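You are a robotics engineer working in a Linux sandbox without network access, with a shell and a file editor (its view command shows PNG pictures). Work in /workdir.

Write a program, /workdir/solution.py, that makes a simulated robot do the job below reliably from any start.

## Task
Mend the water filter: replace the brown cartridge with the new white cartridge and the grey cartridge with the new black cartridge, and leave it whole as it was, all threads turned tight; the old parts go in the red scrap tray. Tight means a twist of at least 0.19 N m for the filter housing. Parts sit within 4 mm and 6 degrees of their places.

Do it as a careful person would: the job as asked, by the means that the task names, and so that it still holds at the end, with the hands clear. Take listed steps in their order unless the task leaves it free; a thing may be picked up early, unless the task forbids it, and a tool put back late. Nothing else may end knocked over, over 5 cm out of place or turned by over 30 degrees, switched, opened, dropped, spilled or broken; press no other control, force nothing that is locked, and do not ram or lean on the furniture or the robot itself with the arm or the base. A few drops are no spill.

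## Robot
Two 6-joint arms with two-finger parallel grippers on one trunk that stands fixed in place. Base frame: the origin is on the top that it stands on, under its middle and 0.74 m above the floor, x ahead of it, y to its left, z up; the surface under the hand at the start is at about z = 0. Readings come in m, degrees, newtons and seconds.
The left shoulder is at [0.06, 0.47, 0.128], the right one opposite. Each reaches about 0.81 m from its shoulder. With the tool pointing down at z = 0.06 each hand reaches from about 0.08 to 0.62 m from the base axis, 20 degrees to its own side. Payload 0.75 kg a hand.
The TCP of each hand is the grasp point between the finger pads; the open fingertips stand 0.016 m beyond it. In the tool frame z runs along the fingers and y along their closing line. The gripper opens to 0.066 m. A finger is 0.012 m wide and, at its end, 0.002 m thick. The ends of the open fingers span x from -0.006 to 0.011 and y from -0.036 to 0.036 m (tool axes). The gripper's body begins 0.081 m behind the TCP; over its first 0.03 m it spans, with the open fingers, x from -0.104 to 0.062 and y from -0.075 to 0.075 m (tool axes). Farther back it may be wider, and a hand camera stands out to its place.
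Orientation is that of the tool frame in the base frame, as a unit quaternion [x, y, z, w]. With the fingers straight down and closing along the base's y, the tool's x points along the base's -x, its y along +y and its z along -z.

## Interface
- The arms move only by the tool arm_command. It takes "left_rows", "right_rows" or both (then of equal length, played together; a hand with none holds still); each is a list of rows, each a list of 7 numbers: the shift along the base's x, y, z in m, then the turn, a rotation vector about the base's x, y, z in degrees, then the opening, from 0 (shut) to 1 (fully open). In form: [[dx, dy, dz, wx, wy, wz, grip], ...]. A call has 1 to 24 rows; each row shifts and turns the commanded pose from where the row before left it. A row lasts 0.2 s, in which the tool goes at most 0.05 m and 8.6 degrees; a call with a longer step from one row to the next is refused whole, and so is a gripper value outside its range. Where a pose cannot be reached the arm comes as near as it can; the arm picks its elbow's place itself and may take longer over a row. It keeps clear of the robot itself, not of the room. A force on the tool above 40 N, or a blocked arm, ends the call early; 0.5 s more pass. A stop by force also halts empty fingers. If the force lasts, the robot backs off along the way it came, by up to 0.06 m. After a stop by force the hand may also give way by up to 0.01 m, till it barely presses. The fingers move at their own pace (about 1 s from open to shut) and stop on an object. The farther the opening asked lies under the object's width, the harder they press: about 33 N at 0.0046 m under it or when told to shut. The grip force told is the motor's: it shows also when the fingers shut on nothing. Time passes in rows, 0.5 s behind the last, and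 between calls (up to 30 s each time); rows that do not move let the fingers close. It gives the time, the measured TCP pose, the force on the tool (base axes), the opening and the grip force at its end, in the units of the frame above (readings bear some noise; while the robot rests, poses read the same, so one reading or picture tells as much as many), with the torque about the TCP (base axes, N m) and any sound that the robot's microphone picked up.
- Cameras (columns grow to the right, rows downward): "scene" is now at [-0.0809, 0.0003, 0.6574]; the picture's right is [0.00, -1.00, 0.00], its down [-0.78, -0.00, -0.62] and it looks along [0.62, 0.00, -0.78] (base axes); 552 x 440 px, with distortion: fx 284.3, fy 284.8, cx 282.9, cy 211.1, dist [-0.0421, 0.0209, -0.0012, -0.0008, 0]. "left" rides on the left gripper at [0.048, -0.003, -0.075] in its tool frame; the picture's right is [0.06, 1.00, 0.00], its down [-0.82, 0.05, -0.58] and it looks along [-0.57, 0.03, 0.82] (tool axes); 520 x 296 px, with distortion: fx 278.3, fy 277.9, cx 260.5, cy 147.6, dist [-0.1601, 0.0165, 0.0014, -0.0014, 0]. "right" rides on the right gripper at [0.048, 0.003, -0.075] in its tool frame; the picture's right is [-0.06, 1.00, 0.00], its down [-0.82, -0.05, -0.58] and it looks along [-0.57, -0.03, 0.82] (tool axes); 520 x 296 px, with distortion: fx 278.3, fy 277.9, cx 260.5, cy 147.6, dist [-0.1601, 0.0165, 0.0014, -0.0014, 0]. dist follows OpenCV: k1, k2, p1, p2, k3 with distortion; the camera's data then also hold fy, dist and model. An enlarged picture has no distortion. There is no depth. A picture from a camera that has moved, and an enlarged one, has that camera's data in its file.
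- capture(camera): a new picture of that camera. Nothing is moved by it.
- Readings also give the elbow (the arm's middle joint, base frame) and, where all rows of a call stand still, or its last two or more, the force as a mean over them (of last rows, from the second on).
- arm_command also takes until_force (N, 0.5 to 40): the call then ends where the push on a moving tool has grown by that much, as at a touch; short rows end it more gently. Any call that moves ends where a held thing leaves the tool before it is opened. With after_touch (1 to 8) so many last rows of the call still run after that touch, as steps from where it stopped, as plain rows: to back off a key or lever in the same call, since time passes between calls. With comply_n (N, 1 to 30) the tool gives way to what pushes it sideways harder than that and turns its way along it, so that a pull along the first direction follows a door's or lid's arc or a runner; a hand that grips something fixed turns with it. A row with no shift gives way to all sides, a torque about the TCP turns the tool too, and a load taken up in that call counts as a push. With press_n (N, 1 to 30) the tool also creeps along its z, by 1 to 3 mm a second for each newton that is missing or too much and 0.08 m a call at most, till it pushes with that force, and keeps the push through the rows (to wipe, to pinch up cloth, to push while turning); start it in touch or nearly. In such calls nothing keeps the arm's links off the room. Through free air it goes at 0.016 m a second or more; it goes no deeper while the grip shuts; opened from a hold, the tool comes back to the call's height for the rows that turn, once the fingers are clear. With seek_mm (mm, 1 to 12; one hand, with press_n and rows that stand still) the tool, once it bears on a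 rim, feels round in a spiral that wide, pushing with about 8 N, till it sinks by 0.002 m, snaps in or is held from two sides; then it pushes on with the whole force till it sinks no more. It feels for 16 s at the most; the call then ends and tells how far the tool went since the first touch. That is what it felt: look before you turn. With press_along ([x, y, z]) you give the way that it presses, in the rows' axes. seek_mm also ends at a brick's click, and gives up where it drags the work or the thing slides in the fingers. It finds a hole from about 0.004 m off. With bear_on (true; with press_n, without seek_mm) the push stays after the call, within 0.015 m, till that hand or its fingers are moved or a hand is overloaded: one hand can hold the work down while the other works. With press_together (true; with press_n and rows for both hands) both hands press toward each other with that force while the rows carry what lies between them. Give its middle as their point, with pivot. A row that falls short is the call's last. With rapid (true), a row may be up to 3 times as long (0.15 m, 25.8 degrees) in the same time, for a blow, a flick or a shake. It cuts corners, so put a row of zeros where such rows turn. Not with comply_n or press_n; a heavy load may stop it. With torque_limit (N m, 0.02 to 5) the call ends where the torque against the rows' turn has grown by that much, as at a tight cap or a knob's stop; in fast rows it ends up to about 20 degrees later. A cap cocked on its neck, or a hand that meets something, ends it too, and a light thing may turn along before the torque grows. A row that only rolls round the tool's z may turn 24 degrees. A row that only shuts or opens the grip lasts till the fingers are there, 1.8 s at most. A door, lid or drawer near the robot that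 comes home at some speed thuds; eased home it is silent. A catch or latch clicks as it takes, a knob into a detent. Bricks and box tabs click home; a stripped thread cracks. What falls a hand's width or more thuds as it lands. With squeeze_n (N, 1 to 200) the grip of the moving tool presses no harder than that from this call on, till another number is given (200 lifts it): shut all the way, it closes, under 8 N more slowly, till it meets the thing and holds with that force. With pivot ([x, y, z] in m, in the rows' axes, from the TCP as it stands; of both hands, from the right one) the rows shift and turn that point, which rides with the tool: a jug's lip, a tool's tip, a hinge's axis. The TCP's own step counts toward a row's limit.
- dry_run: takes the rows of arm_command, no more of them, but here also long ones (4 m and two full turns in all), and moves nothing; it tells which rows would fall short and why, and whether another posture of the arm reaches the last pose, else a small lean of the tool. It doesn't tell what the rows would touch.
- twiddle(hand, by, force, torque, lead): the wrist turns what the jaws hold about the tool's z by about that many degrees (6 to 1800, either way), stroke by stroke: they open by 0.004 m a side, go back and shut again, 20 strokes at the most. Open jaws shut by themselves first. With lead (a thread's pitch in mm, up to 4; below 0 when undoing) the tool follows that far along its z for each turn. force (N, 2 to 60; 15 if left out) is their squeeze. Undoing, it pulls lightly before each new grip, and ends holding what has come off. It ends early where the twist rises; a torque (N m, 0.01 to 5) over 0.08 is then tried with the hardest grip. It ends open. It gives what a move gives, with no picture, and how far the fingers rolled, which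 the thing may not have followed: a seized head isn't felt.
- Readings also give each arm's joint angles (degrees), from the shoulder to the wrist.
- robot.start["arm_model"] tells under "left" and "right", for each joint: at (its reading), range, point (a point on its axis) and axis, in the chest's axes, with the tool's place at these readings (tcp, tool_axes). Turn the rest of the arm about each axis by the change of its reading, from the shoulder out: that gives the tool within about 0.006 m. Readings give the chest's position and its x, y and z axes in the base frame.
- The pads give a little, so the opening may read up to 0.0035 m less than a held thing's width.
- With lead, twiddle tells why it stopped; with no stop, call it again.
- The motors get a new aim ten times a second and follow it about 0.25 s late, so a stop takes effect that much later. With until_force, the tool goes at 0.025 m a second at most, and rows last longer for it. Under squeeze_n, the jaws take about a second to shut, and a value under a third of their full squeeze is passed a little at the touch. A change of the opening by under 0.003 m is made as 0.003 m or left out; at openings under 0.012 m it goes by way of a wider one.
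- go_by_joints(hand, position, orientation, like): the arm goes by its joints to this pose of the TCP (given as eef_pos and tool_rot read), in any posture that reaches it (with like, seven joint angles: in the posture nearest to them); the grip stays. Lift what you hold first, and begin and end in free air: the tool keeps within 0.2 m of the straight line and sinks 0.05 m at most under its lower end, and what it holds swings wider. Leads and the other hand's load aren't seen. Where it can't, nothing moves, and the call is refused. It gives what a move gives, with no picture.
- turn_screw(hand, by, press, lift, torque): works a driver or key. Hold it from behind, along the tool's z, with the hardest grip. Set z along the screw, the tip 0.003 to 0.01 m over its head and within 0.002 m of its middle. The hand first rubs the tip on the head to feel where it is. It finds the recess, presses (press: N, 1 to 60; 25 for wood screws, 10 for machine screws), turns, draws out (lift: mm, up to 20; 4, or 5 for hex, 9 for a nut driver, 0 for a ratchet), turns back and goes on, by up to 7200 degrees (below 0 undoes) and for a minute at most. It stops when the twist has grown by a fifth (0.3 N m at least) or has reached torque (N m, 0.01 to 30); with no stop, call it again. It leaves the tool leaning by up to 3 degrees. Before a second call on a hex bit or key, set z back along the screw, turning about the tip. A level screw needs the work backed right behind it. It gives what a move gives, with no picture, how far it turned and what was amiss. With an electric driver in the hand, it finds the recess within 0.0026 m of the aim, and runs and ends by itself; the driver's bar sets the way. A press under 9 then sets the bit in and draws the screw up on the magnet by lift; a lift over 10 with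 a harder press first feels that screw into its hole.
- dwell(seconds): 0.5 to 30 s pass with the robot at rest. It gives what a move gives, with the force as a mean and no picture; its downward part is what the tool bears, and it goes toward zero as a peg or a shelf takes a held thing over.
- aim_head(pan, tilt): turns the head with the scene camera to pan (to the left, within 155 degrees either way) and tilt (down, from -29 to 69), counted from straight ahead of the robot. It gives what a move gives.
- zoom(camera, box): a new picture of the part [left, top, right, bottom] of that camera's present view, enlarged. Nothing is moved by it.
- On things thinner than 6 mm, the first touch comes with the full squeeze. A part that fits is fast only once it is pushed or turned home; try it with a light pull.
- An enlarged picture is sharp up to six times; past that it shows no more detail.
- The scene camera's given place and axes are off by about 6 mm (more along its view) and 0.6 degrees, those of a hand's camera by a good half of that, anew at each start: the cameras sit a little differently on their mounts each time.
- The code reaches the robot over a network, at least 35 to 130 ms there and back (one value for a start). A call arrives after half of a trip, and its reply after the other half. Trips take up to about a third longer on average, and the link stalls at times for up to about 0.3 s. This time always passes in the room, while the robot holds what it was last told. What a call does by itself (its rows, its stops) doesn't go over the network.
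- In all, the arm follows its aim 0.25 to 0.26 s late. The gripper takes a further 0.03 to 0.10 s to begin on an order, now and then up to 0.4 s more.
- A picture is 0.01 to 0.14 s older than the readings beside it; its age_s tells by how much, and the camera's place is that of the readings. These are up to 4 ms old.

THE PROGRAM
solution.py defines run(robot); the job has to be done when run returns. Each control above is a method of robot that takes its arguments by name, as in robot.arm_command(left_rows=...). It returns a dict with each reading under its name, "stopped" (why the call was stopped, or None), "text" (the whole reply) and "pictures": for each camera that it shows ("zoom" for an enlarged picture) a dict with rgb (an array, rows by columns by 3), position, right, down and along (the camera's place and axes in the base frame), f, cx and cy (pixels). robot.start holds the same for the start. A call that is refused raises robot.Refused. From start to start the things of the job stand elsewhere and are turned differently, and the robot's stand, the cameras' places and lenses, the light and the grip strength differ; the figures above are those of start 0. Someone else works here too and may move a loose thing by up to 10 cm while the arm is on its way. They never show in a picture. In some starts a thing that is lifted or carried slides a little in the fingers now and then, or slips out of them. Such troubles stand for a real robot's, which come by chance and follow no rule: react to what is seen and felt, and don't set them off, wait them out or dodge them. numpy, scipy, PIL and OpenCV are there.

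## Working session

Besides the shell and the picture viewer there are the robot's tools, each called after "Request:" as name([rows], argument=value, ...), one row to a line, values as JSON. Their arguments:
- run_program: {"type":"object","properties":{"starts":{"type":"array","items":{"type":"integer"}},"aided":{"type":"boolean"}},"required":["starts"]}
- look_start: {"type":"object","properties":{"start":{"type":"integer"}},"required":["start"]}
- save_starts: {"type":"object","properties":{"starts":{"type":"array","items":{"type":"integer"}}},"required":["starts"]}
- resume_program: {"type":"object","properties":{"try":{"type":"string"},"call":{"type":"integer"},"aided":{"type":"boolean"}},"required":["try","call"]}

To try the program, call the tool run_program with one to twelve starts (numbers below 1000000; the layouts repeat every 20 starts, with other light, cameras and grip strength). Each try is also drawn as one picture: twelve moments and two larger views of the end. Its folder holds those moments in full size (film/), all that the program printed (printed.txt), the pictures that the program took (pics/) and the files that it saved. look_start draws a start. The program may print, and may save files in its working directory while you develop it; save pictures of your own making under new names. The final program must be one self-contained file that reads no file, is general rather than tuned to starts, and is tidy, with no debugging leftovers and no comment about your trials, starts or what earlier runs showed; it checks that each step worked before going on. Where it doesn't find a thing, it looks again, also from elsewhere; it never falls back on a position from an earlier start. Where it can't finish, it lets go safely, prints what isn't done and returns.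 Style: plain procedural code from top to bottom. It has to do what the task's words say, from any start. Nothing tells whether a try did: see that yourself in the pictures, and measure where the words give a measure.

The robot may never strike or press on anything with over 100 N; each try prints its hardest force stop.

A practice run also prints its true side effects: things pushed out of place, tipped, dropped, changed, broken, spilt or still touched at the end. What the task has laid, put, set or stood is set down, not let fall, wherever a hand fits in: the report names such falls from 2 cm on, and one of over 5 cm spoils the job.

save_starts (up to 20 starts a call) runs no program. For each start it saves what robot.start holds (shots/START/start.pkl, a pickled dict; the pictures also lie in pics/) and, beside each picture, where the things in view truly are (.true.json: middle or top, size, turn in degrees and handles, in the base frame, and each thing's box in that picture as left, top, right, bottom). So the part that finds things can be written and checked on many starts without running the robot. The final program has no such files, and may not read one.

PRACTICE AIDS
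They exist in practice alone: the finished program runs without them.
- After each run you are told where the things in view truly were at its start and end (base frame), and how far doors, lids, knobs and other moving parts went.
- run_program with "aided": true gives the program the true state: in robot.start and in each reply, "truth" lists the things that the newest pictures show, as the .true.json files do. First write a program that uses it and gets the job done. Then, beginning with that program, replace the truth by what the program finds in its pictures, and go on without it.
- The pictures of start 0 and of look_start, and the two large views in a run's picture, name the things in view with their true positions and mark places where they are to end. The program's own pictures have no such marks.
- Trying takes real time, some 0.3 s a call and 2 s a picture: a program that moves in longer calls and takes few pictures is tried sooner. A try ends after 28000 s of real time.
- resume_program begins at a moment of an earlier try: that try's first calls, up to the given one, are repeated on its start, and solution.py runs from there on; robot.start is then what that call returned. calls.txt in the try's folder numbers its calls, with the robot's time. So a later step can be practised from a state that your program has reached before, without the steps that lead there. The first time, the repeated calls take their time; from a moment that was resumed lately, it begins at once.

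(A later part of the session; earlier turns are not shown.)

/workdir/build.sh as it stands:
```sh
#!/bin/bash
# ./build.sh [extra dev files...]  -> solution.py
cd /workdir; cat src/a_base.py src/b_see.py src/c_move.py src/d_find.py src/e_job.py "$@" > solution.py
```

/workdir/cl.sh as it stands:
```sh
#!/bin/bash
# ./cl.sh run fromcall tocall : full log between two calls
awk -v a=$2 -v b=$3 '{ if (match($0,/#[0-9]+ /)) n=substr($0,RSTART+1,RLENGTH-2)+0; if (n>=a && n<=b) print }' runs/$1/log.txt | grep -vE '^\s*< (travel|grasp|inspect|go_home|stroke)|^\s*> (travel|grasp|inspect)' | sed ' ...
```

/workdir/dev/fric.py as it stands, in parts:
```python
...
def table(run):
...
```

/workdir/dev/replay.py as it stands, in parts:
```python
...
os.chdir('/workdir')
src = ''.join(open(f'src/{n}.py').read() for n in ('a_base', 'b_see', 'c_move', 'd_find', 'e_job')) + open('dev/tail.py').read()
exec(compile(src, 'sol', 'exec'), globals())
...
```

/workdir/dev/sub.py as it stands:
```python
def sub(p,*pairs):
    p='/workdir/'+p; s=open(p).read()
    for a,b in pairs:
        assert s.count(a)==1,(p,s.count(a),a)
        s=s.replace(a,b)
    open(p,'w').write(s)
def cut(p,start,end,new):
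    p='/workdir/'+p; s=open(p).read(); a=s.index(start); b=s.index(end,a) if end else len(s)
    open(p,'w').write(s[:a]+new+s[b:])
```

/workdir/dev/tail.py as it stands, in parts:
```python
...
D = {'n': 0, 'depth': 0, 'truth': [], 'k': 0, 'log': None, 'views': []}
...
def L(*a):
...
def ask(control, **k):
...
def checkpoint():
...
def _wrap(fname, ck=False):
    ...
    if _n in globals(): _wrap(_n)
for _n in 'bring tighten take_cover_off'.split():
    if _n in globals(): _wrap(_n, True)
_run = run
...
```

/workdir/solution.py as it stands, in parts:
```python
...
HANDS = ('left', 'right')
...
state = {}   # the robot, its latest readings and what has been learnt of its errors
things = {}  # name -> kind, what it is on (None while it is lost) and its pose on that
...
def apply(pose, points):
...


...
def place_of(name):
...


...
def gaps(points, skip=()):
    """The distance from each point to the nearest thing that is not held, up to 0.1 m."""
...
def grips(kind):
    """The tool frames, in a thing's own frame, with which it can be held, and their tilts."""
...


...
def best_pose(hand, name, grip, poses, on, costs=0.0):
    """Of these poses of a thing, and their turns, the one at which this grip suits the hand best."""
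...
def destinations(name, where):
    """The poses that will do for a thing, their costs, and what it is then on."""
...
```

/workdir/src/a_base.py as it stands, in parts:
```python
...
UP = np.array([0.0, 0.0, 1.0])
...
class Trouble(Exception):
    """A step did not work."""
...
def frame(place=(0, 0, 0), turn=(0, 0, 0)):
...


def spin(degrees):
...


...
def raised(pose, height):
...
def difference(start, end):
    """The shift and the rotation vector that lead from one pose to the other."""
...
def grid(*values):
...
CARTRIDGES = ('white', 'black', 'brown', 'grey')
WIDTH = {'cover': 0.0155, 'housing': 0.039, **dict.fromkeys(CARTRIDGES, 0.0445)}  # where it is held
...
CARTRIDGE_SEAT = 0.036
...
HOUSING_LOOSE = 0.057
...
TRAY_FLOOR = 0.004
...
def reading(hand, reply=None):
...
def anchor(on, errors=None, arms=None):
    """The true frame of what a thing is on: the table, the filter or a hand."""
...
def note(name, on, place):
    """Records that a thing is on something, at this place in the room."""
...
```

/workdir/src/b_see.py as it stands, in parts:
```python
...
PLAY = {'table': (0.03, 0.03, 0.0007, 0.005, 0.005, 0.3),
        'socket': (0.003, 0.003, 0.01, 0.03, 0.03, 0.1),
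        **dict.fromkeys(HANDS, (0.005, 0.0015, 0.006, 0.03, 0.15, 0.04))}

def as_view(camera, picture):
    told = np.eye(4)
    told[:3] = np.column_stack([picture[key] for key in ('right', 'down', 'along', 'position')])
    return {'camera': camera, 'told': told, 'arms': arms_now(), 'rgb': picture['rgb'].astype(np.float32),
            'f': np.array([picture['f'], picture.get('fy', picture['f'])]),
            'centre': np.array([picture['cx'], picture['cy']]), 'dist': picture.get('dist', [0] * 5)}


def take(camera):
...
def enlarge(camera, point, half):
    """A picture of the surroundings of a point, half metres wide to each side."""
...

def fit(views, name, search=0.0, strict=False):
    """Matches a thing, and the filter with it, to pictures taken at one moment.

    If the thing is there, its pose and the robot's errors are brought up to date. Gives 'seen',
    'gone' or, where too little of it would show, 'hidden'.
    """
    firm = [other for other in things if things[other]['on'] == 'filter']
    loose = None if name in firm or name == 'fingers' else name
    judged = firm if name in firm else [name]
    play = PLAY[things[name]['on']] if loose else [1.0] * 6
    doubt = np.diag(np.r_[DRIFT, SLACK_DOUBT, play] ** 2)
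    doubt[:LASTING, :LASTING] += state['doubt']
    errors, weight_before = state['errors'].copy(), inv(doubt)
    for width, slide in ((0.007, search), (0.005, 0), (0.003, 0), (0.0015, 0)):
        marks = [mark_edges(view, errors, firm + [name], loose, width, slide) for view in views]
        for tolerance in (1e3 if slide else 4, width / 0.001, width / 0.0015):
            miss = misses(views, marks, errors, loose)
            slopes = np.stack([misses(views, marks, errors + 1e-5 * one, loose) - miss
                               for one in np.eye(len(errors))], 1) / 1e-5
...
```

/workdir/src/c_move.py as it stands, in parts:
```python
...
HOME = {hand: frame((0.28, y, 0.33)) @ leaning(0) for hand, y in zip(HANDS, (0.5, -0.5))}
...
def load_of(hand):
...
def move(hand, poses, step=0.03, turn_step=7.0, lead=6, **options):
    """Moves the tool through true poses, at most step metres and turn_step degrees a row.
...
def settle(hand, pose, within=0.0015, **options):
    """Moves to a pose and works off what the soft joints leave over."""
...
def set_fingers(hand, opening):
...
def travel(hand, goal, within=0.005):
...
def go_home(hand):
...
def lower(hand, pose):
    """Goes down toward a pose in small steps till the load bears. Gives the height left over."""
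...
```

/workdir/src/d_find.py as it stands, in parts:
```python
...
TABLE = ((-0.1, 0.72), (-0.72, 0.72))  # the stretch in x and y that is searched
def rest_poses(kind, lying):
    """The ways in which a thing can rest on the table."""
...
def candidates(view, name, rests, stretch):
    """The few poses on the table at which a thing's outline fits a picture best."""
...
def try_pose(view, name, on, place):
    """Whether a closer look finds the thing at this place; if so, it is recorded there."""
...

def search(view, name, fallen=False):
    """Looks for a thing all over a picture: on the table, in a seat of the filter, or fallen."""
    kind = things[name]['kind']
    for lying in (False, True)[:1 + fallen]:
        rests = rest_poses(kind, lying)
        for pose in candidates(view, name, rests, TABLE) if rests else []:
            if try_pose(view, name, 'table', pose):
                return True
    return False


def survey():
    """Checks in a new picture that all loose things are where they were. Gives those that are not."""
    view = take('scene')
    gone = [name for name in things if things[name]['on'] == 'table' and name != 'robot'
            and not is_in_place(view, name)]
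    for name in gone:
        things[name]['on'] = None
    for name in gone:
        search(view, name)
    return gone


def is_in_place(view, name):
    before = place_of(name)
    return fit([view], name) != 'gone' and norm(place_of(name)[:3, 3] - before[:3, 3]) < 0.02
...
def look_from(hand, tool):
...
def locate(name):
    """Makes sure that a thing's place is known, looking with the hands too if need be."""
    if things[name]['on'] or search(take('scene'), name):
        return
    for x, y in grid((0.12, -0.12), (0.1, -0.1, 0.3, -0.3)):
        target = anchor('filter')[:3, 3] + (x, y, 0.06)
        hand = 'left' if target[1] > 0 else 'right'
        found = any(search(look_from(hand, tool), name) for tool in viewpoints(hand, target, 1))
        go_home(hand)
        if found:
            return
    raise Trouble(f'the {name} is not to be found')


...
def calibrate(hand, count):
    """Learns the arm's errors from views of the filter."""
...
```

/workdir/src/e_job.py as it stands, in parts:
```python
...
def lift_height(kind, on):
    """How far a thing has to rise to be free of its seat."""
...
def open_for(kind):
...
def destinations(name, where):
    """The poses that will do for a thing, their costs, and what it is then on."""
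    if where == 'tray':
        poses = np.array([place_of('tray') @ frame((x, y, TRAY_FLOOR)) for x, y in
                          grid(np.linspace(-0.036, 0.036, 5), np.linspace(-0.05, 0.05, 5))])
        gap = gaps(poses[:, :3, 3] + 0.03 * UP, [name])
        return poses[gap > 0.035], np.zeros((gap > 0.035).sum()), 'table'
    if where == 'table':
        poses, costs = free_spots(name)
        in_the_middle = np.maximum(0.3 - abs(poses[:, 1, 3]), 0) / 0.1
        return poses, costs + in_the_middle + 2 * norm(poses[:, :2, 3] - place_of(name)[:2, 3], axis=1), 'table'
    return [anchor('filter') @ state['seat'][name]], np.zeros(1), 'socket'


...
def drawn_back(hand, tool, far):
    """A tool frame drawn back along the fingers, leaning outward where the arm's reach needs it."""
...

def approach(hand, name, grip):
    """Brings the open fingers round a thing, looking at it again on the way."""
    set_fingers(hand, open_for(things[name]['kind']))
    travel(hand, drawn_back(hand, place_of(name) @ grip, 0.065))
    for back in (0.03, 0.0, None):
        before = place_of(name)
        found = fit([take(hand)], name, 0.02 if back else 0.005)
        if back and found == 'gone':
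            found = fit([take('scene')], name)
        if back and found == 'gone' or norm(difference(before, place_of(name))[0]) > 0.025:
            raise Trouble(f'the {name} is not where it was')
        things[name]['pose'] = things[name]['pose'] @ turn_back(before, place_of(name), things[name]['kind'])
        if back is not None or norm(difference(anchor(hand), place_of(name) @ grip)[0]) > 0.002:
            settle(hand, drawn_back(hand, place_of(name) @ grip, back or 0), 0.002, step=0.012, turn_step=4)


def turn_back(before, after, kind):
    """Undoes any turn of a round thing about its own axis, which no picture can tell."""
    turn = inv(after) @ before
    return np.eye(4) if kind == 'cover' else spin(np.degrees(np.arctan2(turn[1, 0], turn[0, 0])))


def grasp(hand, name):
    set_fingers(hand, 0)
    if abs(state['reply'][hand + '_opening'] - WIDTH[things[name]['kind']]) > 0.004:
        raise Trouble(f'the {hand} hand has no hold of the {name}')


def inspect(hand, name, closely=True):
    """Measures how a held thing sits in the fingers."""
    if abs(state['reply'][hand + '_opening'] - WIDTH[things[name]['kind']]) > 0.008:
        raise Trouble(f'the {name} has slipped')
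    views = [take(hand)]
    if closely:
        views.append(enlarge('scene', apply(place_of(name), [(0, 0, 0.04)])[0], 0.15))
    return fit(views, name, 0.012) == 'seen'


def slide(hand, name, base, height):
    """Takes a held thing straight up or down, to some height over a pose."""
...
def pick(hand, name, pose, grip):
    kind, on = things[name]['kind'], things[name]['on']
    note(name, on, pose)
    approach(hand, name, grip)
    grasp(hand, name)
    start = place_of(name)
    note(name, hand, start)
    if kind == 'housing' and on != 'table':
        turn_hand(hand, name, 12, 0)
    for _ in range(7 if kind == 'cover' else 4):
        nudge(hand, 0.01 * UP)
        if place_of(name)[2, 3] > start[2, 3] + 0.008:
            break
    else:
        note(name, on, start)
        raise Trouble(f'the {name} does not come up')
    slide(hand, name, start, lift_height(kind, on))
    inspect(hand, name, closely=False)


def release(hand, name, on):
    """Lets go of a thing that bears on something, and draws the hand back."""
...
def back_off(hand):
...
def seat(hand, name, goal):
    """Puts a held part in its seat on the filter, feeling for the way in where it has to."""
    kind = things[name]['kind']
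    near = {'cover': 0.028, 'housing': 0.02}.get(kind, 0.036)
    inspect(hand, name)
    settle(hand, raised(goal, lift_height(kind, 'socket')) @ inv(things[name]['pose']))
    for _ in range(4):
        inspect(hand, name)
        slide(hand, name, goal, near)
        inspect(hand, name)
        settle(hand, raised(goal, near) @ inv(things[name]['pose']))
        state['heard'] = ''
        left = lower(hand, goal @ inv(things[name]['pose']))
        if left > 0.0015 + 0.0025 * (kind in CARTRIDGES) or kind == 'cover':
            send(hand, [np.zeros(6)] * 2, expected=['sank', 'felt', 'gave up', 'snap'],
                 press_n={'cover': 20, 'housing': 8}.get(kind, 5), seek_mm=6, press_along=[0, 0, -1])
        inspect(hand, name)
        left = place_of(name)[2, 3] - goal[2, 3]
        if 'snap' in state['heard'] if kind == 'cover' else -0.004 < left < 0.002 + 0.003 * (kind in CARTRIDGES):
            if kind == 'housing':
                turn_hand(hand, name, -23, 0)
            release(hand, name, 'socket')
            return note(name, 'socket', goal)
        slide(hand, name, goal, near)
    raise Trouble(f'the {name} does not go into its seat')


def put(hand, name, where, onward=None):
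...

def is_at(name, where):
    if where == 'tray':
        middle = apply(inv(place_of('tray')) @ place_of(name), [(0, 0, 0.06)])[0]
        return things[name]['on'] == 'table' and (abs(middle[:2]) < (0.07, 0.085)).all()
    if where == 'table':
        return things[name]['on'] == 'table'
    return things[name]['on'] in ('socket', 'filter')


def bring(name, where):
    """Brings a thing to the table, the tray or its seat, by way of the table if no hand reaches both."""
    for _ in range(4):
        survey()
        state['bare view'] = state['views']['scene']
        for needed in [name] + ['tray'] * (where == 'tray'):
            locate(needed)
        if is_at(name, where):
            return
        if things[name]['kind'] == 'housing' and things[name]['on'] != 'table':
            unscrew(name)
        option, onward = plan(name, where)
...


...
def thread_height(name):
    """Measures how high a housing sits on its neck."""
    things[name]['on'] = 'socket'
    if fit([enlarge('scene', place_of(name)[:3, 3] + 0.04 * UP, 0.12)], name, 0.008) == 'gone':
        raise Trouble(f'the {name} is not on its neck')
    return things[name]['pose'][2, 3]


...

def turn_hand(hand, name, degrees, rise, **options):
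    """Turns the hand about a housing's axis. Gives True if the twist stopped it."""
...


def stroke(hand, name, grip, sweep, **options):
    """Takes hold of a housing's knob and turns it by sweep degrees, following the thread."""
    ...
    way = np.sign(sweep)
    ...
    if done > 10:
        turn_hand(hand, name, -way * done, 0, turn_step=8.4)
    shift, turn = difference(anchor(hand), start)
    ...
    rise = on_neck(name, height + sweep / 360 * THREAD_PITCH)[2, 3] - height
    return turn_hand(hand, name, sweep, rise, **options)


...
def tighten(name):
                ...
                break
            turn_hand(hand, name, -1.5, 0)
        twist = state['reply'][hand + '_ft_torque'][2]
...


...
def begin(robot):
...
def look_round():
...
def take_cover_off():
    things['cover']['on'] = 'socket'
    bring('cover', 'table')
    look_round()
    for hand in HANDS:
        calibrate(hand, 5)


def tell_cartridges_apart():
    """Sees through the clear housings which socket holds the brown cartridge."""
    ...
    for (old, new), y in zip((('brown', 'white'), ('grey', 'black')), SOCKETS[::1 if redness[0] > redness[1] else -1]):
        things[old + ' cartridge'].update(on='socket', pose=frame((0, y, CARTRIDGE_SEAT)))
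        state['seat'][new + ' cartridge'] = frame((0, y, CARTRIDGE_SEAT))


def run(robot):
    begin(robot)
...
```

View /workdir/runs/026_start1/film.png

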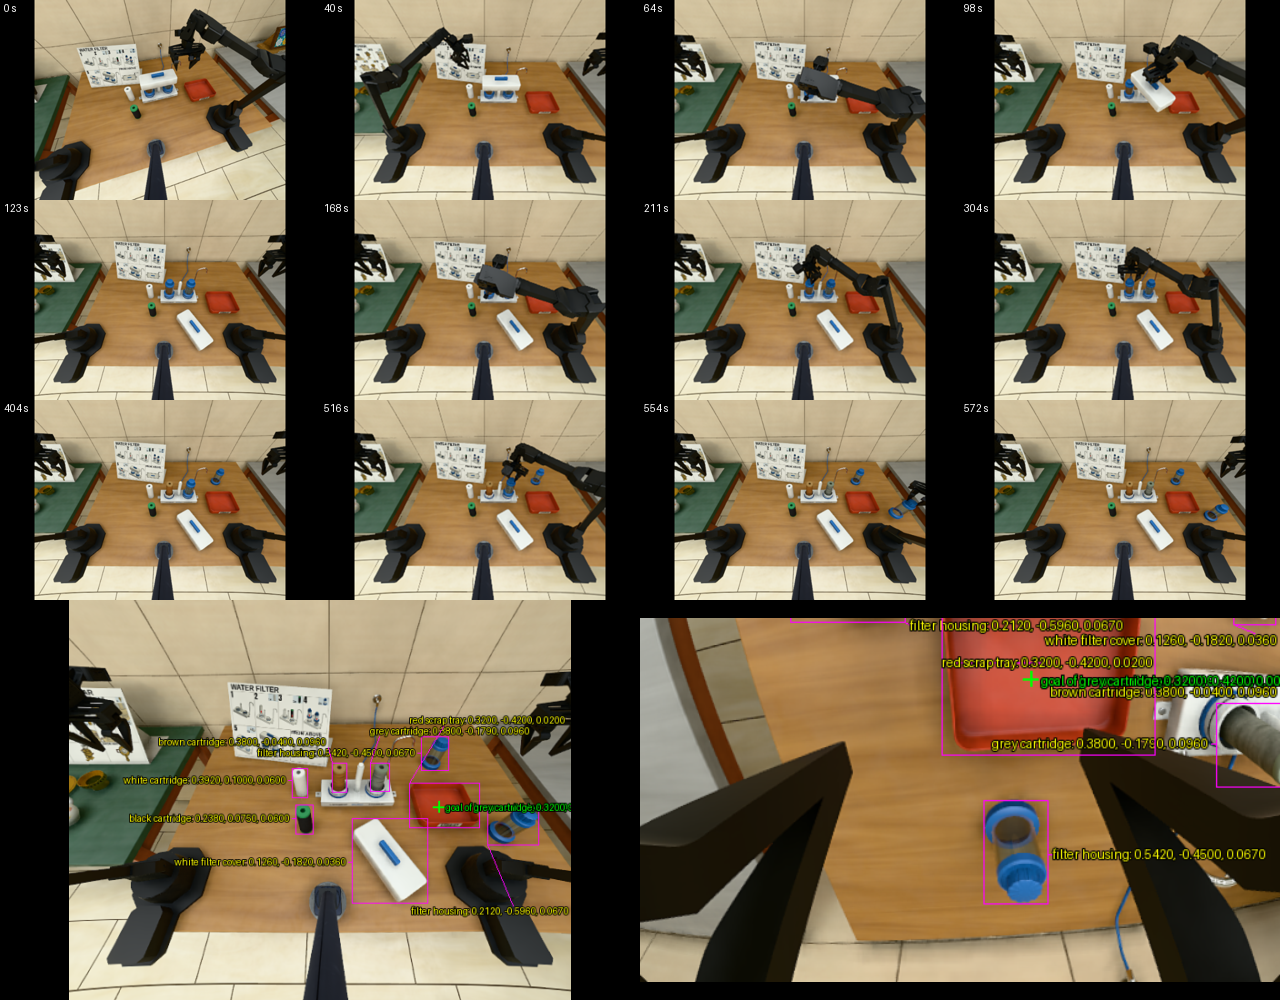

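```bash
cd /workdir; cat > dev/ck.py <<'E'
import sys,pickle,glob,re; sys.path.insert(0,'/workdir')
import solution as S
from solution import *
np.set_printoptions(precision=3,suppress=True,linewidth=200)
def load(run,call):
    keep,th=pickle.load(open(f'/workdir/runs/{run}/ck{call:04d}.pkl','rb'))
    state.update(keep); things.clear(); things.update(th)
    s,c=pickle.load(open(f'/workdir/runs/{run}/calls.pkl','rb'))
    state['reply']=[r for n,_,a,r in c if n<=call][-1]
E
cat > /tmp/t.py <<'E'
import sys; sys.path.insert(0,'/workdir/dev')
from ck import *
load('026_start1',380)
name='brown cartridge'
poses,costs,on=destinations(name,'tray'); print(len(poses))
for tilt,grip in grips('brown')[::2]:
    print(tilt,[round(float(best_pose(h,name,grip,[place_of(name)],'socket')[0]),1) for h in HANDS], best_pose('right',name,grip,poses,on,costs)[0] if len(poses) else None)
print(gaps(apply(place_of('tray'),[(0,0,0.034)]),[name]))
E
python3 /tmp/t.py
```

```text
0
0 [inf, inf] None
10 [inf, 0.6] None
20 [1.9, 0.1] None
30 [0.1, 0.9] None
40 [0.2, 1.3] None
50 [0.4, 1.1] None
60 [0.8, 1.0] None
[0.03]
```

```bash
cd /workdir; cat > /tmp/e8.py <<'E'
import sys; sys.path.insert(0,'/workdir/dev')
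from sub import *
sub('src/b_see.py',("def fit(views, name, search=0.0, strict=False):","def fit(views, name, search=0.0, strict=False, known=False):"),
("    play = PLAY[things[name]['on']] if loose else [1.0] * 6\n","    play = np.minimum(PLAY[things[name]['on']] if loose else 1.0, KNOWN if known else np.ones(6))\n"),
("\n\n\ndef as_view(","\nKNOWN = (0.002, 0.002, 0.001, 0.01, 0.01, 0.03)  # the same, once it has been seen from close by\n\n\ndef as_view("))
cut('src/e_job.py','def approach(','def turn_back(','''def approach(hand, name, grip):
    """Brings the open fingers round a thing, looking at it again on the way."""
    set_fingers(hand, open_for(things[name]['kind']))
    travel(hand, drawn_back(hand, place_of(name) @ grip, 0.065))
    for far in (0.028, 0.0):
        before = place_of(name)
        found = fit([take(hand)], name, 0.02 if far else 0.0, known=not far)
        if found != 'seen' and fit([take('scene')], name, known=True) == 'gone' and found == 'gone':
            raise Trouble(f'the {name} is not where it was')
        things[name]['pose'] = things[name]['pose'] @ turn_back(before, place_of(name), things[name]['kind'])
        if norm(difference(before, place_of(name))[0]) > 0.008:
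            settle(hand, drawn_back(hand, place_of(name) @ grip, 0.065), 0.003)
        settle(hand, drawn_back(hand, place_of(name) @ grip, far), 0.003 if far else 0.002, step=0.012, turn_step=4)


''')
sub('src/e_job.py',("""        poses = np.array([place_of('tray') @ frame((x, y, TRAY_FLOOR)) for x, y in
                          grid(np.linspace(-0.036, 0.036, 5), np.linspace(-0.05, 0.05, 5))])
        gap = gaps(poses[:, :3, 3] + 0.03 * UP, [name])
        return poses[gap > 0.035], np.zeros((gap > 0.035).sum()), 'table'
""","""        spots = grid((-0.03, 0, 0.03), (-0.045, 0, 0.045), [TRAY_FLOOR])
        poses = np.array([place_of('tray') @ frame(spot) for spot in spots])
        gap = gaps(poses[:, :3, 3] + 0.02 * UP, [name, 'tray'])
        costs = 20 * abs(spots[:, 0]) + 2 * (spots[:, 1] == 0) + 100 * np.maximum(0.06 - gap, 0)
        return poses[gap > 0.035], costs[gap > 0.035], 'table'
"""),
("turn_hand(hand, name, -23, 0)","turn_hand(hand, inv(things[name]['pose']), -23)"),
("turn_hand(hand, name, 12, 0)","turn_hand(hand, grip, 12)"),
("turn_hand(hand, name, -way * done, 0, turn_step=8.4)","turn_hand(hand, grip, -way * done, turn_step=8.4)"),
("turn_hand(hand, name, sweep, rise, **options)","turn_hand(hand, grip, sweep, rise, **options)"),
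("turn_hand(hand, name, -1.5, 0)","turn_hand(hand, grip, -1.5)"),
("""            release(hand, name, 'socket')
            return note(name, 'socket', goal)
""","""            release(hand, name, 'socket')
            return note(name, 'filter' if kind == 'cover' else 'socket', goal)
"""),
("        things[old + ' cartridge'].update(on='socket', pose=frame((0, y, CARTRIDGE_SEAT)))\n        state['seat'][new + ' cartridge'] = frame((0, y, CARTRIDGE_SEAT))",
 "        things[old + ' cartridge'].update(on='socket', pose=frame((0, y, CARTRIDGE_SEAT)))\n        state['seat'][old + ' cartridge'] = state['seat'][new + ' cartridge'] = frame((0, y, CARTRIDGE_SEAT))"))
cut('src/e_job.py','def turn_hand(','def stroke(','''def turn_hand(hand, grip, degrees, rise=0.0, **options):
    """Turns the hand about the axis of what it has in this grip. Gives True if the twist stopped it."""
    foot = anchor(hand) @ inv(grip)
    return move(hand, [foot @ frame(rise * share * UP) @ spin(degrees * share) @ grip
                       for share in np.linspace(0, 1, int(abs(degrees) / 24) + 2)[1:]], lead=0, **options)


''')
cut('src/e_job.py','def is_at(','def bring(','''def is_at(name, where):
    kind, on = things[name]['kind'], things[name]['on']
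    if where == 'tray':
        middle = apply(inv(place_of('tray')) @ place_of(name), [(0, 0, 0.06)])[0]
        return on == 'table' and (abs(middle[:2]) < (0.07, 0.085)).all()
    if where == 'table':
        return on == 'table'
    if on != 'socket' or kind == 'cover':
        return on == 'filter'
    if look_in_seat(name) == 'gone':
        things[name]['on'] = None
        locate(name)
    shift, turn = difference(state['seat'][name], things[name]['pose'])
    return things[name]['on'] == 'socket' and norm(shift[:2]) < 0.004 and shift[2] < 0.003 and norm(turn[:2]) < 0.07


''')
sub('src/e_job.py',("""    if fit([enlarge('scene', place_of(name)[:3, 3] + 0.04 * UP, 0.12)], name, 0.008) == 'gone':
        raise""","""    if look_in_seat(name) == 'gone':
        raise"""))
cut('src/d_find.py','def search(','def survey(','''def search(view, name, fallen=False):
    """Looks for a thing all over a picture: standing on the table or else fallen over."""
    for lying in (False, True)[:1 + fallen]:
        rests = rest_poses(things[name]['kind'], lying)
        for pose in candidates(view, name, rests, TABLE) if rests else []:
            if try_pose(view, name, 'table', pose):
                return True
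    return False


def look_in_seat(name):
    """Fits a part that is on the filter to an enlarged picture."""
    return fit([enlarge('scene', place_of(name)[:3, 3] + 0.05 * UP, 0.15)], name, 0.01)


def is_in_seat(view, name):
    """Whether a lost part is in its seat, if no other part is."""
    if name not in state['seat']:
        return False
    place = anchor('filter') @ state['seat'][name]
    taken = things[name]['kind'] in CARTRIDGES and gaps(apply(place, [(0, 0, 0.09)]))[0] < 0
    return not taken and try_pose(view, name, 'socket', place)


''')
sub('src/d_find.py',("""    if things[name]['on'] or search(take('scene'), name):
        return
""","""    if things[name]['on']:
        return
    view = take('scene')
    if is_in_seat(view, name) or search(view, name, fallen=True):
        return
"""),("search(look_from(hand, tool), name)","search(look_from(hand, tool), name, fallen=True)"))
s=open('/workdir/src/e_job.py').read()
s=s[:s.index('def run(robot):')]+'''def put_housing_on(name):
    if things[name]['on'] == 'socket' and thread_height(name) < HOUSING_LOOSE - 0.002 and state.get('slack') == name:
        bring(name, 'table')
    bring(name, 'seat')
    tighten(name)


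def free_hand(hand):
    """Brings a hand home after trouble. What it holds is left in its seat or stood on the table."""
    name = load_of(hand)
    if name and not is_holding(hand, name):
        things[name]['on'] = None
    elif name:
        place, kind = place_of(name), things[name]['kind']
        shift = difference(anchor('filter') @ state['seat'].get(name, frame(UP)), place)[0]
        if norm(shift[:2]) < 0.005 and shift[2] < 0.004:
            release(hand, name, 'socket')
        else:
            if norm(shift[:2]) < 0.03 or place[2, 3] < 0.03:
                slide(hand, name, place, max(lift_height(kind, 'socket') - shift[2], 0) if norm(shift[:2]) < 0.03 else 0.04)
            put(hand, name, 'table')
    elif norm(reading(hand)[:3, 3] - HOME[hand][:3, 3]) > 0.04:
        set_fingers(hand, min(state['reply'][hand + '_opening'] + 0.028, 0.066))
        back_off(hand)
    go_home(hand)


def recover():
    for _ in range(3):
        try:
            ask('dwell', seconds=1.5)
            for hand in sorted(HANDS, key=lambda side: not load_of(side)):
                free_hand(hand)
            return True
        except Trouble as trouble:
            print(f'While freeing the hands: {trouble}')
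    return False


def let_go():
    """Sets down whatever is still held, right where it is."""
    for hand in filter(load_of, HANDS):
        name = load_of(hand)
        try:
            lower(hand, raised(anchor(hand), -place_of(name)[2, 3]))
            release(hand, name, 'table')
        except Trouble as trouble:
            print(f'While letting go of the {name}: {trouble}')


def attempt(step, *arguments):
    """Does a step. After trouble it frees the hands, looks again and tries anew."""
    for _ in range(5):
        try:
            step(*arguments)
            return True
        except Trouble as trouble:
            print(f'Trouble: {trouble}')
            if not recover():
                break
    return False


STEPS = [('finding the filter', get_ready),
         ('taking the cover off', take_cover_off),
         ('taking the left housing off', bring, 'left housing', 'table'),
         ('taking the right housing off', bring, 'right housing', 'table'),
         ('scrapping the brown cartridge', bring, 'brown cartridge', 'tray'),
         ('fitting the white cartridge', bring, 'white cartridge', 'seat'),
         ('scrapping the grey cartridge', bring, 'grey cartridge', 'tray'),
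         ('fitting the black cartridge', bring, 'black cartridge', 'seat'),
         ('screwing the left housing on', put_housing_on, 'left housing'),
         ('screwing the right housing on', put_housing_on, 'right housing'),
         ('putting the cover on', bring, 'cover', 'seat')]


def run(robot):
    begin(robot)
    work(0)


def work(first):
    for number, (_, step, *arguments) in list(enumerate(STEPS))[first:]:
        if not attempt(step, *arguments):
            let_go()
            print('Not done: ' + ', '.join(entry[0] for entry in STEPS[number:]))
            return
    print('The filter is mended.')
'''
open('/workdir/src/e_job.py','w').write(s)
sub('src/e_job.py',("""def grasp(hand, name):""","""def is_holding(hand, name):
    return abs(state['reply'][hand + '_opening'] - WIDTH[things[name]['kind']]) < 0.006


def grasp(hand, name):"""),
("    if abs(state['reply'][hand + '_opening'] - WIDTH[things[name]['kind']]) > 0.004:\n","    if not is_holding(hand, name):\n"),
("    if abs(state['reply'][hand + '_opening'] - WIDTH[things[name]['kind']]) > 0.008:\n","    if not is_holding(hand, name):\n"),
("""    things['cover']['on'] = 'socket'
    bring('cover', 'table')
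    look_round()
    for hand in HANDS:
        calibrate(hand, 5)
""","""    if things['cover']['on'] == 'filter':
        things['cover']['on'] = 'socket'
    bring('cover', 'table')
    look_round()
    for hand in HANDS:
        calibrate(hand, 5)
    tell_cartridges_apart()
"""),
("""    if things[name]['on'] == 'socket' and thread_height(name) < HOUSING_LOOSE - 0.002 and state.get('slack') == name:
        bring(name, 'table')
""",""))
sub('dev/tail.py',("for _n in 'bring tighten take_cover_off'.split():\n    if _n in globals(): _wrap(_n, True)","""for _n in 'bring tighten'.split(): _wrap(_n)
_attempt = attempt
def attempt(step, *a):
    checkpoint(); L('STEP', [i for i, e in enumerate(STEPS) if e[1] is step and e[2:] == a], step.__name__, a, '(call %d)' % D['n'])
    return _attempt(globals()[step.__name__] if step.__name__ in globals() else step, *a)"""))
E
python3 /tmp/e8.py; cat > mkresume.py <<'E'
# python3 mkresume.py RUN CALL STEP -> dev/resume.py
import sys,base64,zlib
run,call,step=sys.argv[1],int(sys.argv[2]),int(sys.argv[3])
b=base64.b64encode(zlib.compress(open(f'/workdir/runs/{run}/ck{call:04d}.pkl','rb').read())).decode()
open('/workdir/dev/resume.py','w').write(f'''
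def _run(robot):
    keep, th = _pk.loads(_zl.decompress(_b64.b64decode("{b}")))
    state.update(keep); things.update(th); state.update(robot=robot, views={{}}); D['n'] = {call} + 0
    ask('dwell', seconds=0.5)
    work({step})
''')
E
./build.sh dev/tail.py; python3 -c "import solution"
```

```text
(no output)
```

Request:
run_program(starts=[0,1,3], aided=true)

```text
start 0: the program ran to its end; ended at 1224 s after 839 calls; force stops 0; side effects: none; picture: runs/027_start0/film.png
truly, at the start (base frame, m): white cartridge middle [0.144, 0.128, 0.06], turned 6.0 degrees; black cartridge middle [0.356, 0.31, 0.06], turned 30.0 degrees; filter housing middle [0.33, 0.16, 0.115], turned -90.0 degrees; filter housing middle [0.33, 0.02, 0.115], turned -90.0 degrees; white filter cover middle [0.33, 0.09, 0.176], turned -90.0 degrees; brown cartridge middle [0.33, 0.16, 0.096], turned -90.0 degrees; grey cartridge middle [0.33, 0.02, 0.096], turned -90.0 degrees; red scrap tray top [0.27, -0.22, 0.004], turned -90.0 degrees; leaflet middle [0.569, 0.396, 0.133], turned -100.0 degrees; red scrap tray middle [0.27, -0.22, 0.02], turned -90.0 degrees
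truly, at the end (base frame, m): white cartridge middle [0.329, 0.159, 0.096], turned 15.0 degrees; black cartridge middle [0.329, 0.02, 0.096], turned 3.0 degrees; filter housing middle [0.33, 0.16, 0.115], turned 139.0 degrees; filter housing middle [0.33, 0.02, 0.115], turned 49.0 degrees; white filter cover middle [0.33, 0.09, 0.176], turned -90.0 degrees; brown cartridge middle [0.27, -0.172, 0.064], turned -75.0 degrees; grey cartridge middle [0.272, -0.265, 0.064], turned -77.0 degrees; red scrap tray top [0.27, -0.22, 0.004], turned -90.0 degrees; leaflet middle [0.569, 0.396, 0.133], turned -100.0 degrees; red scrap tray middle [0.27, -0.22, 0.02], turned -90.0 degrees
The filter is mended.
calls 839 clock 1223.7 cpu 154

start 1: the program ran to its end; ended at 1324 s after 909 calls; force stops 0; side effects: none; picture: runs/027_start1/film.png
truly, at the start (base frame, m): white cartridge middle [0.392, 0.1, 0.06], turned 75.0 degrees; black cartridge middle [0.238, 0.075, 0.06], turned 151.0 degrees; filter housing middle [0.38, -0.04, 0.115], turned -90.0 degrees; filter housing middle [0.38, -0.18, 0.115], turned -90.0 degrees; white filter cover middle [0.38, -0.11, 0.176], turned -90.0 degrees; brown cartridge middle [0.38, -0.04, 0.096], turned -90.0 degrees; grey cartridge middle [0.38, -0.18, 0.096], turned -90.0 degrees; red scrap tray top [0.32, -0.42, 0.004], turned -90.0 degrees; red scrap tray middle [0.32, -0.42, 0.02], turned -90.0 degrees
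truly, at the end (base frame, m): white cartridge middle [0.379, -0.04, 0.096], turned 47.0 degrees; black cartridge middle [0.381, -0.18, 0.096], turned 118.0 degrees; filter housing middle [0.38, -0.04, 0.115], turned -37.0 degrees; filter housing middle [0.38, -0.18, 0.115], turned 149.0 degrees; white filter cover middle [0.38, -0.11, 0.176], turned -90.0 degrees; brown cartridge middle [0.325, -0.466, 0.064], turned -165.0 degrees; grey cartridge middle [0.322, -0.377, 0.064], turned -137.0 degrees; red scrap tray top [0.32, -0.42, 0.004], turned -90.0 degrees; red scrap tray middle [0.32, -0.42, 0.02], turned -90.0 degrees
Trouble: something is under the right housing
Trouble: stopped in row 3 (right hand): the held thing left the tool; the commanded pose is now the measured one
The filter is mended.
calls 909 clock 1323.6 cpu 167

start 3: the program ran to its end; ended at 1384 s after 911 calls; force stops 0; side effects: none; picture: runs/027_start3/film.png
truly, at the start (base frame, m): white cartridge middle [0.266, 0.282, 0.06], turned 170.0 degrees; black cartridge middle [0.388, 0.268, 0.06], turned 130.0 degrees; filter housing middle [0.33, 0.11, 0.115], turned -90.0 degrees; filter housing middle [0.33, -0.03, 0.115], turned -90.0 degrees; white filter cover middle [0.33, 0.04, 0.176], turned -90.0 degrees; brown cartridge middle [0.33, 0.11, 0.096], turned -90.0 degrees; grey cartridge middle [0.33, -0.03, 0.096], turned -90.0 degrees; red scrap tray top [0.27, -0.27, 0.004], turned -90.0 degrees; red scrap tray middle [0.27, -0.27, 0.02], turned -90.0 degrees; leaflet middle [0.607, 0.309, 0.133], turned -77.0 degrees
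truly, at the end (base frame, m): white cartridge middle [0.329, 0.11, 0.096], turned 155.0 degrees; black cartridge middle [0.329, -0.03, 0.096], turned 67.0 degrees; filter housing middle [0.33, 0.11, 0.115], turned -160.0 degrees; filter housing middle [0.33, -0.03, 0.115], turned 149.0 degrees; white filter cover middle [0.33, 0.04, 0.176], turned -90.0 degrees; brown cartridge middle [0.275, -0.314, 0.064], turned -105.0 degrees; grey cartridge middle [0.271, -0.227, 0.064], turned -149.0 degrees; red scrap tray top [0.27, -0.27, 0.004], turned -90.0 degrees; red scrap tray middle [0.27, -0.27, 0.02], turned -90.0 degrees
Trouble: the right housing is not where it was
Trouble: the right hand has no hold of the right housing
The filter is mended.
calls 911 clock 1384.2 cpu 157
```

```bash
cd /workdir; mkdir -p snap; cp -r src snap/src027
for s in 0 1 3; do echo == $s; grep -E "torque_limit|< tighten" -A0 runs/027_start$s/log.txt | grep -vE "o 0.0[0-9]+ \{[^}]*\} +$" | sed 's/  */ /g' | cut -c1-260; done; n=$(grep -m1 -E "torque_limit.*\} [a-z]" runs/027_start0/log.txt | grep -oE "#[0-9]+" | tr -d '#'); W=150 ./cl.sh 027_start0 $((n-7)) $((n+7)) | grep -E '#|FIT'
```

```text
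== 0
--
--
--
--
--
 #645 arm_c l t=944.8 n=24 d [ 0.1 -0.1 -0.3] [ -0.1 -0.2 -63.3] p [0.3317 0.1616 0.1824] F [3.2, -3.2, 3.4] T [-0.14, 0.24, -0.08] o 0.0381 {'torque_limit': 0.3} stopped in row 20 (left hand): the torque grew by the amount asked; the commanded pose is now the
--
< tighten cpu 4.2 c=[0.3323 0.1588 0.115 ] tilt=0.0 ERR=[ 2.3 -1.2 0. ] ttilt=0 tyaw=139.0
--
--
--
--
--
--
 #773 arm_c l t=1151.0 n=24 d [-0. -0.1 -0.3] [ 0.7 -1.7 -63.3] p [0.3315 0.0224 0.1786] F [3.0, -6.7, 4.0] T [0.28, -0.13, 0.03] o 0.0379 {'torque_limit': 0.3} stopped in row 13 (left hand): the torque grew by the amount asked; the commanded pose is now the m
--
< tighten cpu 5.4 c=[0.3323 0.0189 0.115 ] tilt=0.0 ERR=[ 2.3 -1.1 0. ] ttilt=0 tyaw=49.0
== 1
--
--
--
--
--
--
--
--
 #717 arm_c r t=1046.6 n=24 d [0.6 0.5 0.1] [ -1.2 -2.7 -60.2] p [ 0.3838 -0.0475 0.1804] F [1.2, 0.6, 0.4] T [0.26, 0.0, -0.12] o 0.0384 {'torque_limit': 0.3} stopped in row 13 (right hand): the torque grew by the amount asked; the commanded pose is now the m
--
< tighten cpu 5.2 c=[ 0.3826 -0.0386 0.115 ] tilt=0.0 ERR=[2.6 1.4 0. ] ttilt=0 tyaw=-37.0
--
--
--
--
--
--
 #851 arm_c r t=1253.6 n=24 d [ 0.8 0. -0.4] [ 0.3 -1.9 -63.3] p [ 0.3817 -0.1869 0.1801] F [0.1, 1.1, 2.3] T [-0.46, 0.06, -0.39] o 0.0388 {'torque_limit': 0.3} stopped in row 21 (right hand): the torque grew by the amount asked; the commanded pose is now the
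--
< tighten cpu 4.9 c=[ 0.3834 -0.1785 0.115 ] tilt=0.0 ERR=[3.4 1.5 0. ] ttilt=0 tyaw=149.0
== 3
--
--
--
--
--
 #645 arm_c l t=979.2 n=24 d [-0.3 -0.6 -0.4] [ 0.3 0.2 -63.3] p [0.3313 0.1143 0.1839] F [4.0, -3.1, 3.4] T [0.0, 0.58, -0.27] o 0.038 {'torque_limit': 0.3} stopped in row 24 (left hand): the torque grew by the amount asked; the commanded pose is now the meas
--
< tighten cpu 4.2 c=[0.329 0.1043 0.115 ] tilt=0.0 ERR=[-1. -5.7 0. ] ttilt=0 tyaw=-160.0
--
--
--
--
--
--
--
--
 #835 arm_c r t=1293.3 n=24 d [ 0.8 1.6 -0.3] [ 1.9 5.3 -63.1] p [ 0.3202 -0.019 0.1826] F [9.3, 14.8, 12.1] T [-0.72, 0.31, -0.04] o 0.0382 {'torque_limit': 0.3} stopped in row 10 (right hand): the torque grew by the amount asked; the commanded pose is now th
--
< tighten cpu 2.9 c=[ 0.3276 -0.0353 0.115 ] tilt=0.0 ERR=[-2.4 -5.3 0. ] ttilt=0 tyaw=149.0
 #638 l t=922.8 n=24 d [-0. -0.1 -0.5] [ 0.3 -1.1 -63.3] p [0.3326 0.1629 0.1825] F [-3.9, 4.2, -11.7] T [-0.51, -0.66, 0.09] o 0.0389 {'torque_limit'
 #639 l t=924.8 n=1 d [0. 0. 0.] [0. 0. 0.] p [0.3322 0.1624 0.1825] F [-2.1, 1.9, -1.6] T [-0.1, -0.2, 0.0] o 0.0658 
 FIT227 left housing socket ['sceneZ'] -> seen m/v/w 168/171/185 sur 0 c=[0.3321 0.1587 0.116 ] tilt=0.1 ERR=[ 2.1 -1.3 0. ] ttilt=0 tyaw=-112.0
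 #641 l t=930.5 n=24 d [-0.2 0.2 0. ] [ -1. 3.2 189.4] p [0.3304 0.1627 0.184 ] F [-4.3, 3.8, -6.6] T [-0.19, -0.22, -0.01] o 0.0658 
 #642 l t=931.3 n=1 d [ 3.7 -2.9 -6.8] [0.8 0.4 1. ] p [0.3326 0.1612 0.1844] F [-7.3, 9.3, -4.6] T [-0.11, 0.0, -0.03] o 0.0658 
 #643 l t=933.0 n=1 d [0. 0. 0.] [0. 0. 0.] p [0.3317 0.1617 0.184 ] F [-8.8, 9.4, -0.7] T [-0.29, -0.51, 0.0] o 0.0379 
 #644 l t=938.3 n=24 d [ 0.1 0.1 -0.3] [ -0.1 -0.2 -63.3] p [0.3319 0.1616 0.1834] F [-1.8, -1.7, 11.7] T [1.14, -0.02, 0.04] o 0.0379 {'torque_limit'
 #645 l t=944.8 n=24 d [ 0.1 -0.1 -0.3] [ -0.1 -0.2 -63.3] p [0.3317 0.1616 0.1824] F [3.2, -3.2, 3.4] T [-0.14, 0.24, -0.08] o 0.0381 {'torque_limit'
 #646 l t=945.5 n=1 d [0. 0. 0.] [-0. -0. -1.5] p [0.3317 0.1616 0.1824] F [0.2, 0.5, 0.6] T [0.04, 0.21, 0.21] o 0.0381 
 #647 l t=946.3 n=1 d [0. 0. 0.] [-0. -0. -1.5] p [0.3317 0.1616 0.1824] F [1.2, -3.9, 3.1] T [0.21, 0.15, 0.63] o 0.0381 
 #648 l t=947.4 n=1 d [0. 0. 0.] [0. 0. 0.] p [0.3318 0.1617 0.1824] F [0.5, -0.2, 0.4] T [0.07, 0.16, 0.02] o 0.066 
 FIT228 left housing socket ['sceneZ'] -> seen m/v/w 131/137/184 sur 0 c=[0.3322 0.1587 0.115 ] tilt=0.1 ERR=[ 2.2 -1.3 0. ] ttilt=0 tyaw=139.0
 #650 l t=949.6 n=6 d [ 1.7 1.5 55.1] [-0.5 -0.5 0.4] p [0.3333 0.1607 0.2325] F [-3.3, 4.5, -6.8] T [-0.25, -0.14, 0.0] o 0.066 
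 #651 l t=950.4 n=1 d [-1. 2.2 -0.2] [0.1 0.2 0.4] p [0.3331 0.1617 0.233 ] F [-2.5, 1.0, -4.4] T [-0.25, -0.14, 0.01] o 0.066 
 #652 l t=953.5 n=12 d [-52.7 340.2 97.8] [ 1.4 0.1 61.1] p [0.2849 0.5059 0.3361] F [0.3, 0.2, -7.3] T [0.03, -0.32, 0.0] o 0.066 
 FIT229 cover table ['scene'] -> seen m/v/w 116/120/120 sur 0 c=[0.2837 0.5191 0.0323] tilt=1.0 yaw=179.8 ERR=[ 5.7 6.1 -3.7] ttilt=0 tyaw=90.0
 FIT230 tray table ['scene'] -> seen m/v/w 25/25/25 sur 0 c=[ 0.2749 -0.2203 0.0197] tilt=0.4 yaw=-0.2 ERR=[ 4.9 -0.3 -0.3] ttilt=0 tyaw=-90.0
 FIT231 leaflet table ['scene'] -> seen m/v/w 76/89/89 sur 0 c=[0.5703 0.3961 0.1338] tilt=0.1 yaw=-10.2 ERR=[1.3 0.1 0.8] ttilt=0 tyaw=-100.0
 FIT232 brown cartridge table ['scene'] -> seen m/v/w 44/47/47 sur 0 c=[ 0.2736 -0.1723 0.0638] tilt=0.4 ERR=[ 3.6 -0.3 -0.2] ttilt=0 tyaw=-75.0
 FIT233 grey cartridge table ['scene'] -> seen m/v/w 46/48/48 sur 0 c=[ 0.2755 -0.2652 0.0638] tilt=0.2 ERR=[ 3.5 -0.2 -0.2] ttilt=0 tyaw=-77.0
 FIT234 right housing table ['scene'] -> seen m/v/w 25/33/33 sur 0 c=[ 0.4912 -0.2689 0.0668] tilt=0.2 ERR=[ 5.2 -0.9 -0.2] ttilt=0 tyaw=76.0
```

```bash
cd /workdir; grep -nE "TROUBLE" runs/027_start[13]/log.txt | grep -E "! (bring|tighten)" | cut -c1-120; grep -B14 -m1 "set_down TROUBLE" runs/027_start1/log.txt | sed 's/  */ /g' | cut -c1-150; grep -B9 -m1 "approach TROUBLE" runs/027_start3/log.txt | sed 's/  */ /g' | cut -c1-160;  grep -B12 -m1 "grasp TROUBLE" runs/027_start3/log.txt | sed 's/  */ /g' | cut -c1-160
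```

```text
runs/027_start1/log.txt:686:! bring TROUBLE something is under the right housing
runs/027_start1/log.txt:1239:! bring TROUBLE stopped in row 3 (right hand): the held thing left the tool; the commanded 
runs/027_start3/log.txt:1378:! bring TROUBLE the right housing is not where it was
runs/027_start3/log.txt:1633:! tighten TROUBLE the right hand has no hold of the right housing
 < carry cpu 2.4 c=[ 0.2194 -0.6011 0.1173] tilt=0.5 ERR=[-0.6 6.9 -0.7] ttilt=18 tyaw=62.0
 > set_down right right housing (call 335)
 > inspect right right housing (call 335)
 FIT092 right housing right ['right', 'sceneZ'] -> seen m/v/w 168/300/433 sur 8 c=[ 0.2228 -0.6057 0.1135] tilt=7.8 ERR=[ 1.8 2.3 -3.5] ttilt=18 tyaw=
 < inspect cpu 0.8 True c=[ 0.2228 -0.6057 0.1135] tilt=7.8 ERR=[ 1.8 2.3 -3.5] ttilt=18 tyaw=62.0
 #338 arm_c r t=547.4 n=4 d [ 2.2 -1.5 -24.9] [ 7.2 4. -0.3] p [ 0.2123 -0.5903 0.1535] F [0.3, 0.9, 1.6] T [-0.17, -0.13, 0.01] o 0.0384 
 #339 arm_c r t=548.1 n=1 d [ 0.6 -1.6 1.6] [ 0.2 -0.1 0.1] p [ 0.212 -0.5905 0.1521] F [-1.3, 2.7, 0.4] T [-0.06, 0.06, 0.0] o 0.0384 
 #340 arm_c r t=548.9 n=1 d [ 0.6 -1.1 2.9] [-0.1 -0.4 0.1] p [ 0.2115 -0.591 0.1518] F [-3.2, 3.6, -5.2] T [-0.19, -0.19, 0.0] o 0.0384 
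 #341 arm_c r t=549.7 n=1 d [ 1. -0.5 4.2] [-0.6 -0.5 0. ] p [ 0.2124 -0.5906 0.1536] F [-0.9, -0.9, -7.1] T [-0.02, -0.11, -0.04] o 0.0384 
 > lower right (call 341)
 #342 arm_c r t=550.4 n=1 d [ 0.2 -0.5 -6.4] [-0.2 -0.1 0. ] p [ 0.2143 -0.5926 0.1528] F [4.2, -0.4, 3.1] T [0.14, 0.29, -0.03] o 0.0384 
 #343 arm_c r t=551.2 n=1 d [ 0.2 0.2 -6.1] [ 0.1 -0. 0. ] p [ 0.2135 -0.5925 0.1465] F [2.9, -3.1, 2.9] T [0.15, 0.3, 0.03] o 0.0384 
 #344 arm_c r t=551.9 n=1 d [-0.5 0.6 -4. ] [ 0.2 0.3 -0. ] p [ 0.2135 -0.5926 0.1453] F [1.1, 0.9, 4.4] T [0.1, 0.3, -0.02] o 0.0384 
 < lower cpu 0.0 0.010761473145533218
 ! set_down TROUBLE something is under the right housing
 > approach right right housing (call 654)
 #655 arm_c r t=993.0 n=1 d [0. 0. 0.] [0. 0. 0.] p [ 0.2965 -0.4901 0.3348] F [-0.6, 0.4, 0.8] T [-0.01, 0.03, -0.04] o 0.066 
 > travel right (call 655)
 #656 arm_c r t=995.5 n=9 d [ 176.8 142.4 -139.9] [ 0.7 -22.5 -1.4] p [ 0.4706 -0.3483 0.193 ] F [-7.8, -3.2, -1.6] T [-0.03, 0.29, -0.01] o 0.066 
 #657 arm_c r t=996.3 n=1 d [-2.1 1. 10.9] [ 0.2 -2.1 -0.1] p [ 0.4733 -0.3466 0.1942] F [11.6, 4.8, 3.3] T [-0.02, 0.35, -0.07] o 0.066 
 #658 arm_c r t=997.2 n=1 d [-4.3 -0.5 5.6] [ 0.2 -0.6 -0. ] p [ 0.4709 -0.3458 0.2004] F [11.3, 2.4, 0.7] T [0.15, -0.21, 0.06] o 0.066 
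 < travel cpu 0.0 
 FIT235 right housing table ['right'] -> gone m/v/w 0/76/195 sur 0 c=[ 0.4934 -0.3593 0.0669] tilt=0.0 ERR=[82.4 28.7 -0.1] ttilt=0 tyaw=98.0 cpu 0.3
 FIT236 right housing table ['scene'] -> gone m/v/w 0/27/27 sur 0 c=[ 0.4934 -0.3593 0.0669] tilt=0.0 ERR=[82.4 28.7 -0.1] ttilt=0 tyaw=98.0 cpu 0.3
 ! approach TROUBLE the right housing is not where it was
 #794 arm_c r t=1205.1 n=24 d [-1. 1.3 -0.4] [ 1.6 6.1 -63. ] p [ 0.32 -0.0194 0.1824] F [-4.1, -10.0, -1.2] T [0.21, 0.43, 0.11] o 0.038 {'torque_limit': 0.3} 
 #795 arm_c r t=1210.6 n=24 d [ 0.7 1.5 -0.4] [ 1.6 6.1 -63. ] p [ 0.3201 -0.0183 0.1816] F [-10.0, -18.7, -4.7] T [-0.37, 0.43, 0.09] o 0.038 {'torque_limit': 
 < stroke cpu 0.0 False c=[ 0.3276 -0.0353 0.1162] tilt=0.0 ERR=[-2.4 -5.3 -0.8] ttilt=0 tyaw=70.0
 #796 arm_c r t=1211.8 n=1 d [0. 0. 0.] [0. 0. 0.] p [ 0.3206 -0.0172 0.1834] F [-5.9, -11.4, -4.3] T [-0.28, 0.13, 0.04] o 0.066 
 > thread_height right housing (call 796)
 FIT267 right housing socket ['sceneZ'] -> seen m/v/w 153/160/184 sur 0 c=[ 0.3279 -0.0353 0.1168] tilt=0.1 ERR=[-2.1 -5.3 -0.2] ttilt=0 tyaw=70.0 cpu 0.4
 < thread_height cpu 0.4 0.04980106009521663 c=[ 0.3279 -0.0353 0.1168] tilt=0.1 ERR=[-2.1 -5.3 -0.2] ttilt=0 tyaw=70.0
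 > stroke right right housing (call 797)
 #798 arm_c r t=1217.8 n=24 d [ 2.1 -2.4 -0. ] [ -4.9 -18.2 189.1] p [ 0.3212 -0.0181 0.1896] F [-2.4, -4.4, -0.5] T [-0.13, 0.12, -0.01] o 0.066 
 #799 arm_c r t=1218.7 n=1 d [ 0.5 0.8 -11.1] [-0.9 0.1 0.2] p [ 0.3228 -0.0172 0.184 ] F [1.8, 2.5, 5.8] T [-0.15, 0.22, -0.01] o 0.066 
 > grasp right right housing (call 799)
 #800 arm_c r t=1220.2 n=1 d [0. 0. 0.] [0. 0. 0.] p [ 0.3222 -0.0192 0.1798] F [-2.1, -4.8, 5.0] T [0.04, -0.11, 0.01] o 0.0568 
 ! grasp TROUBLE the right hand has no hold of the right housing
```

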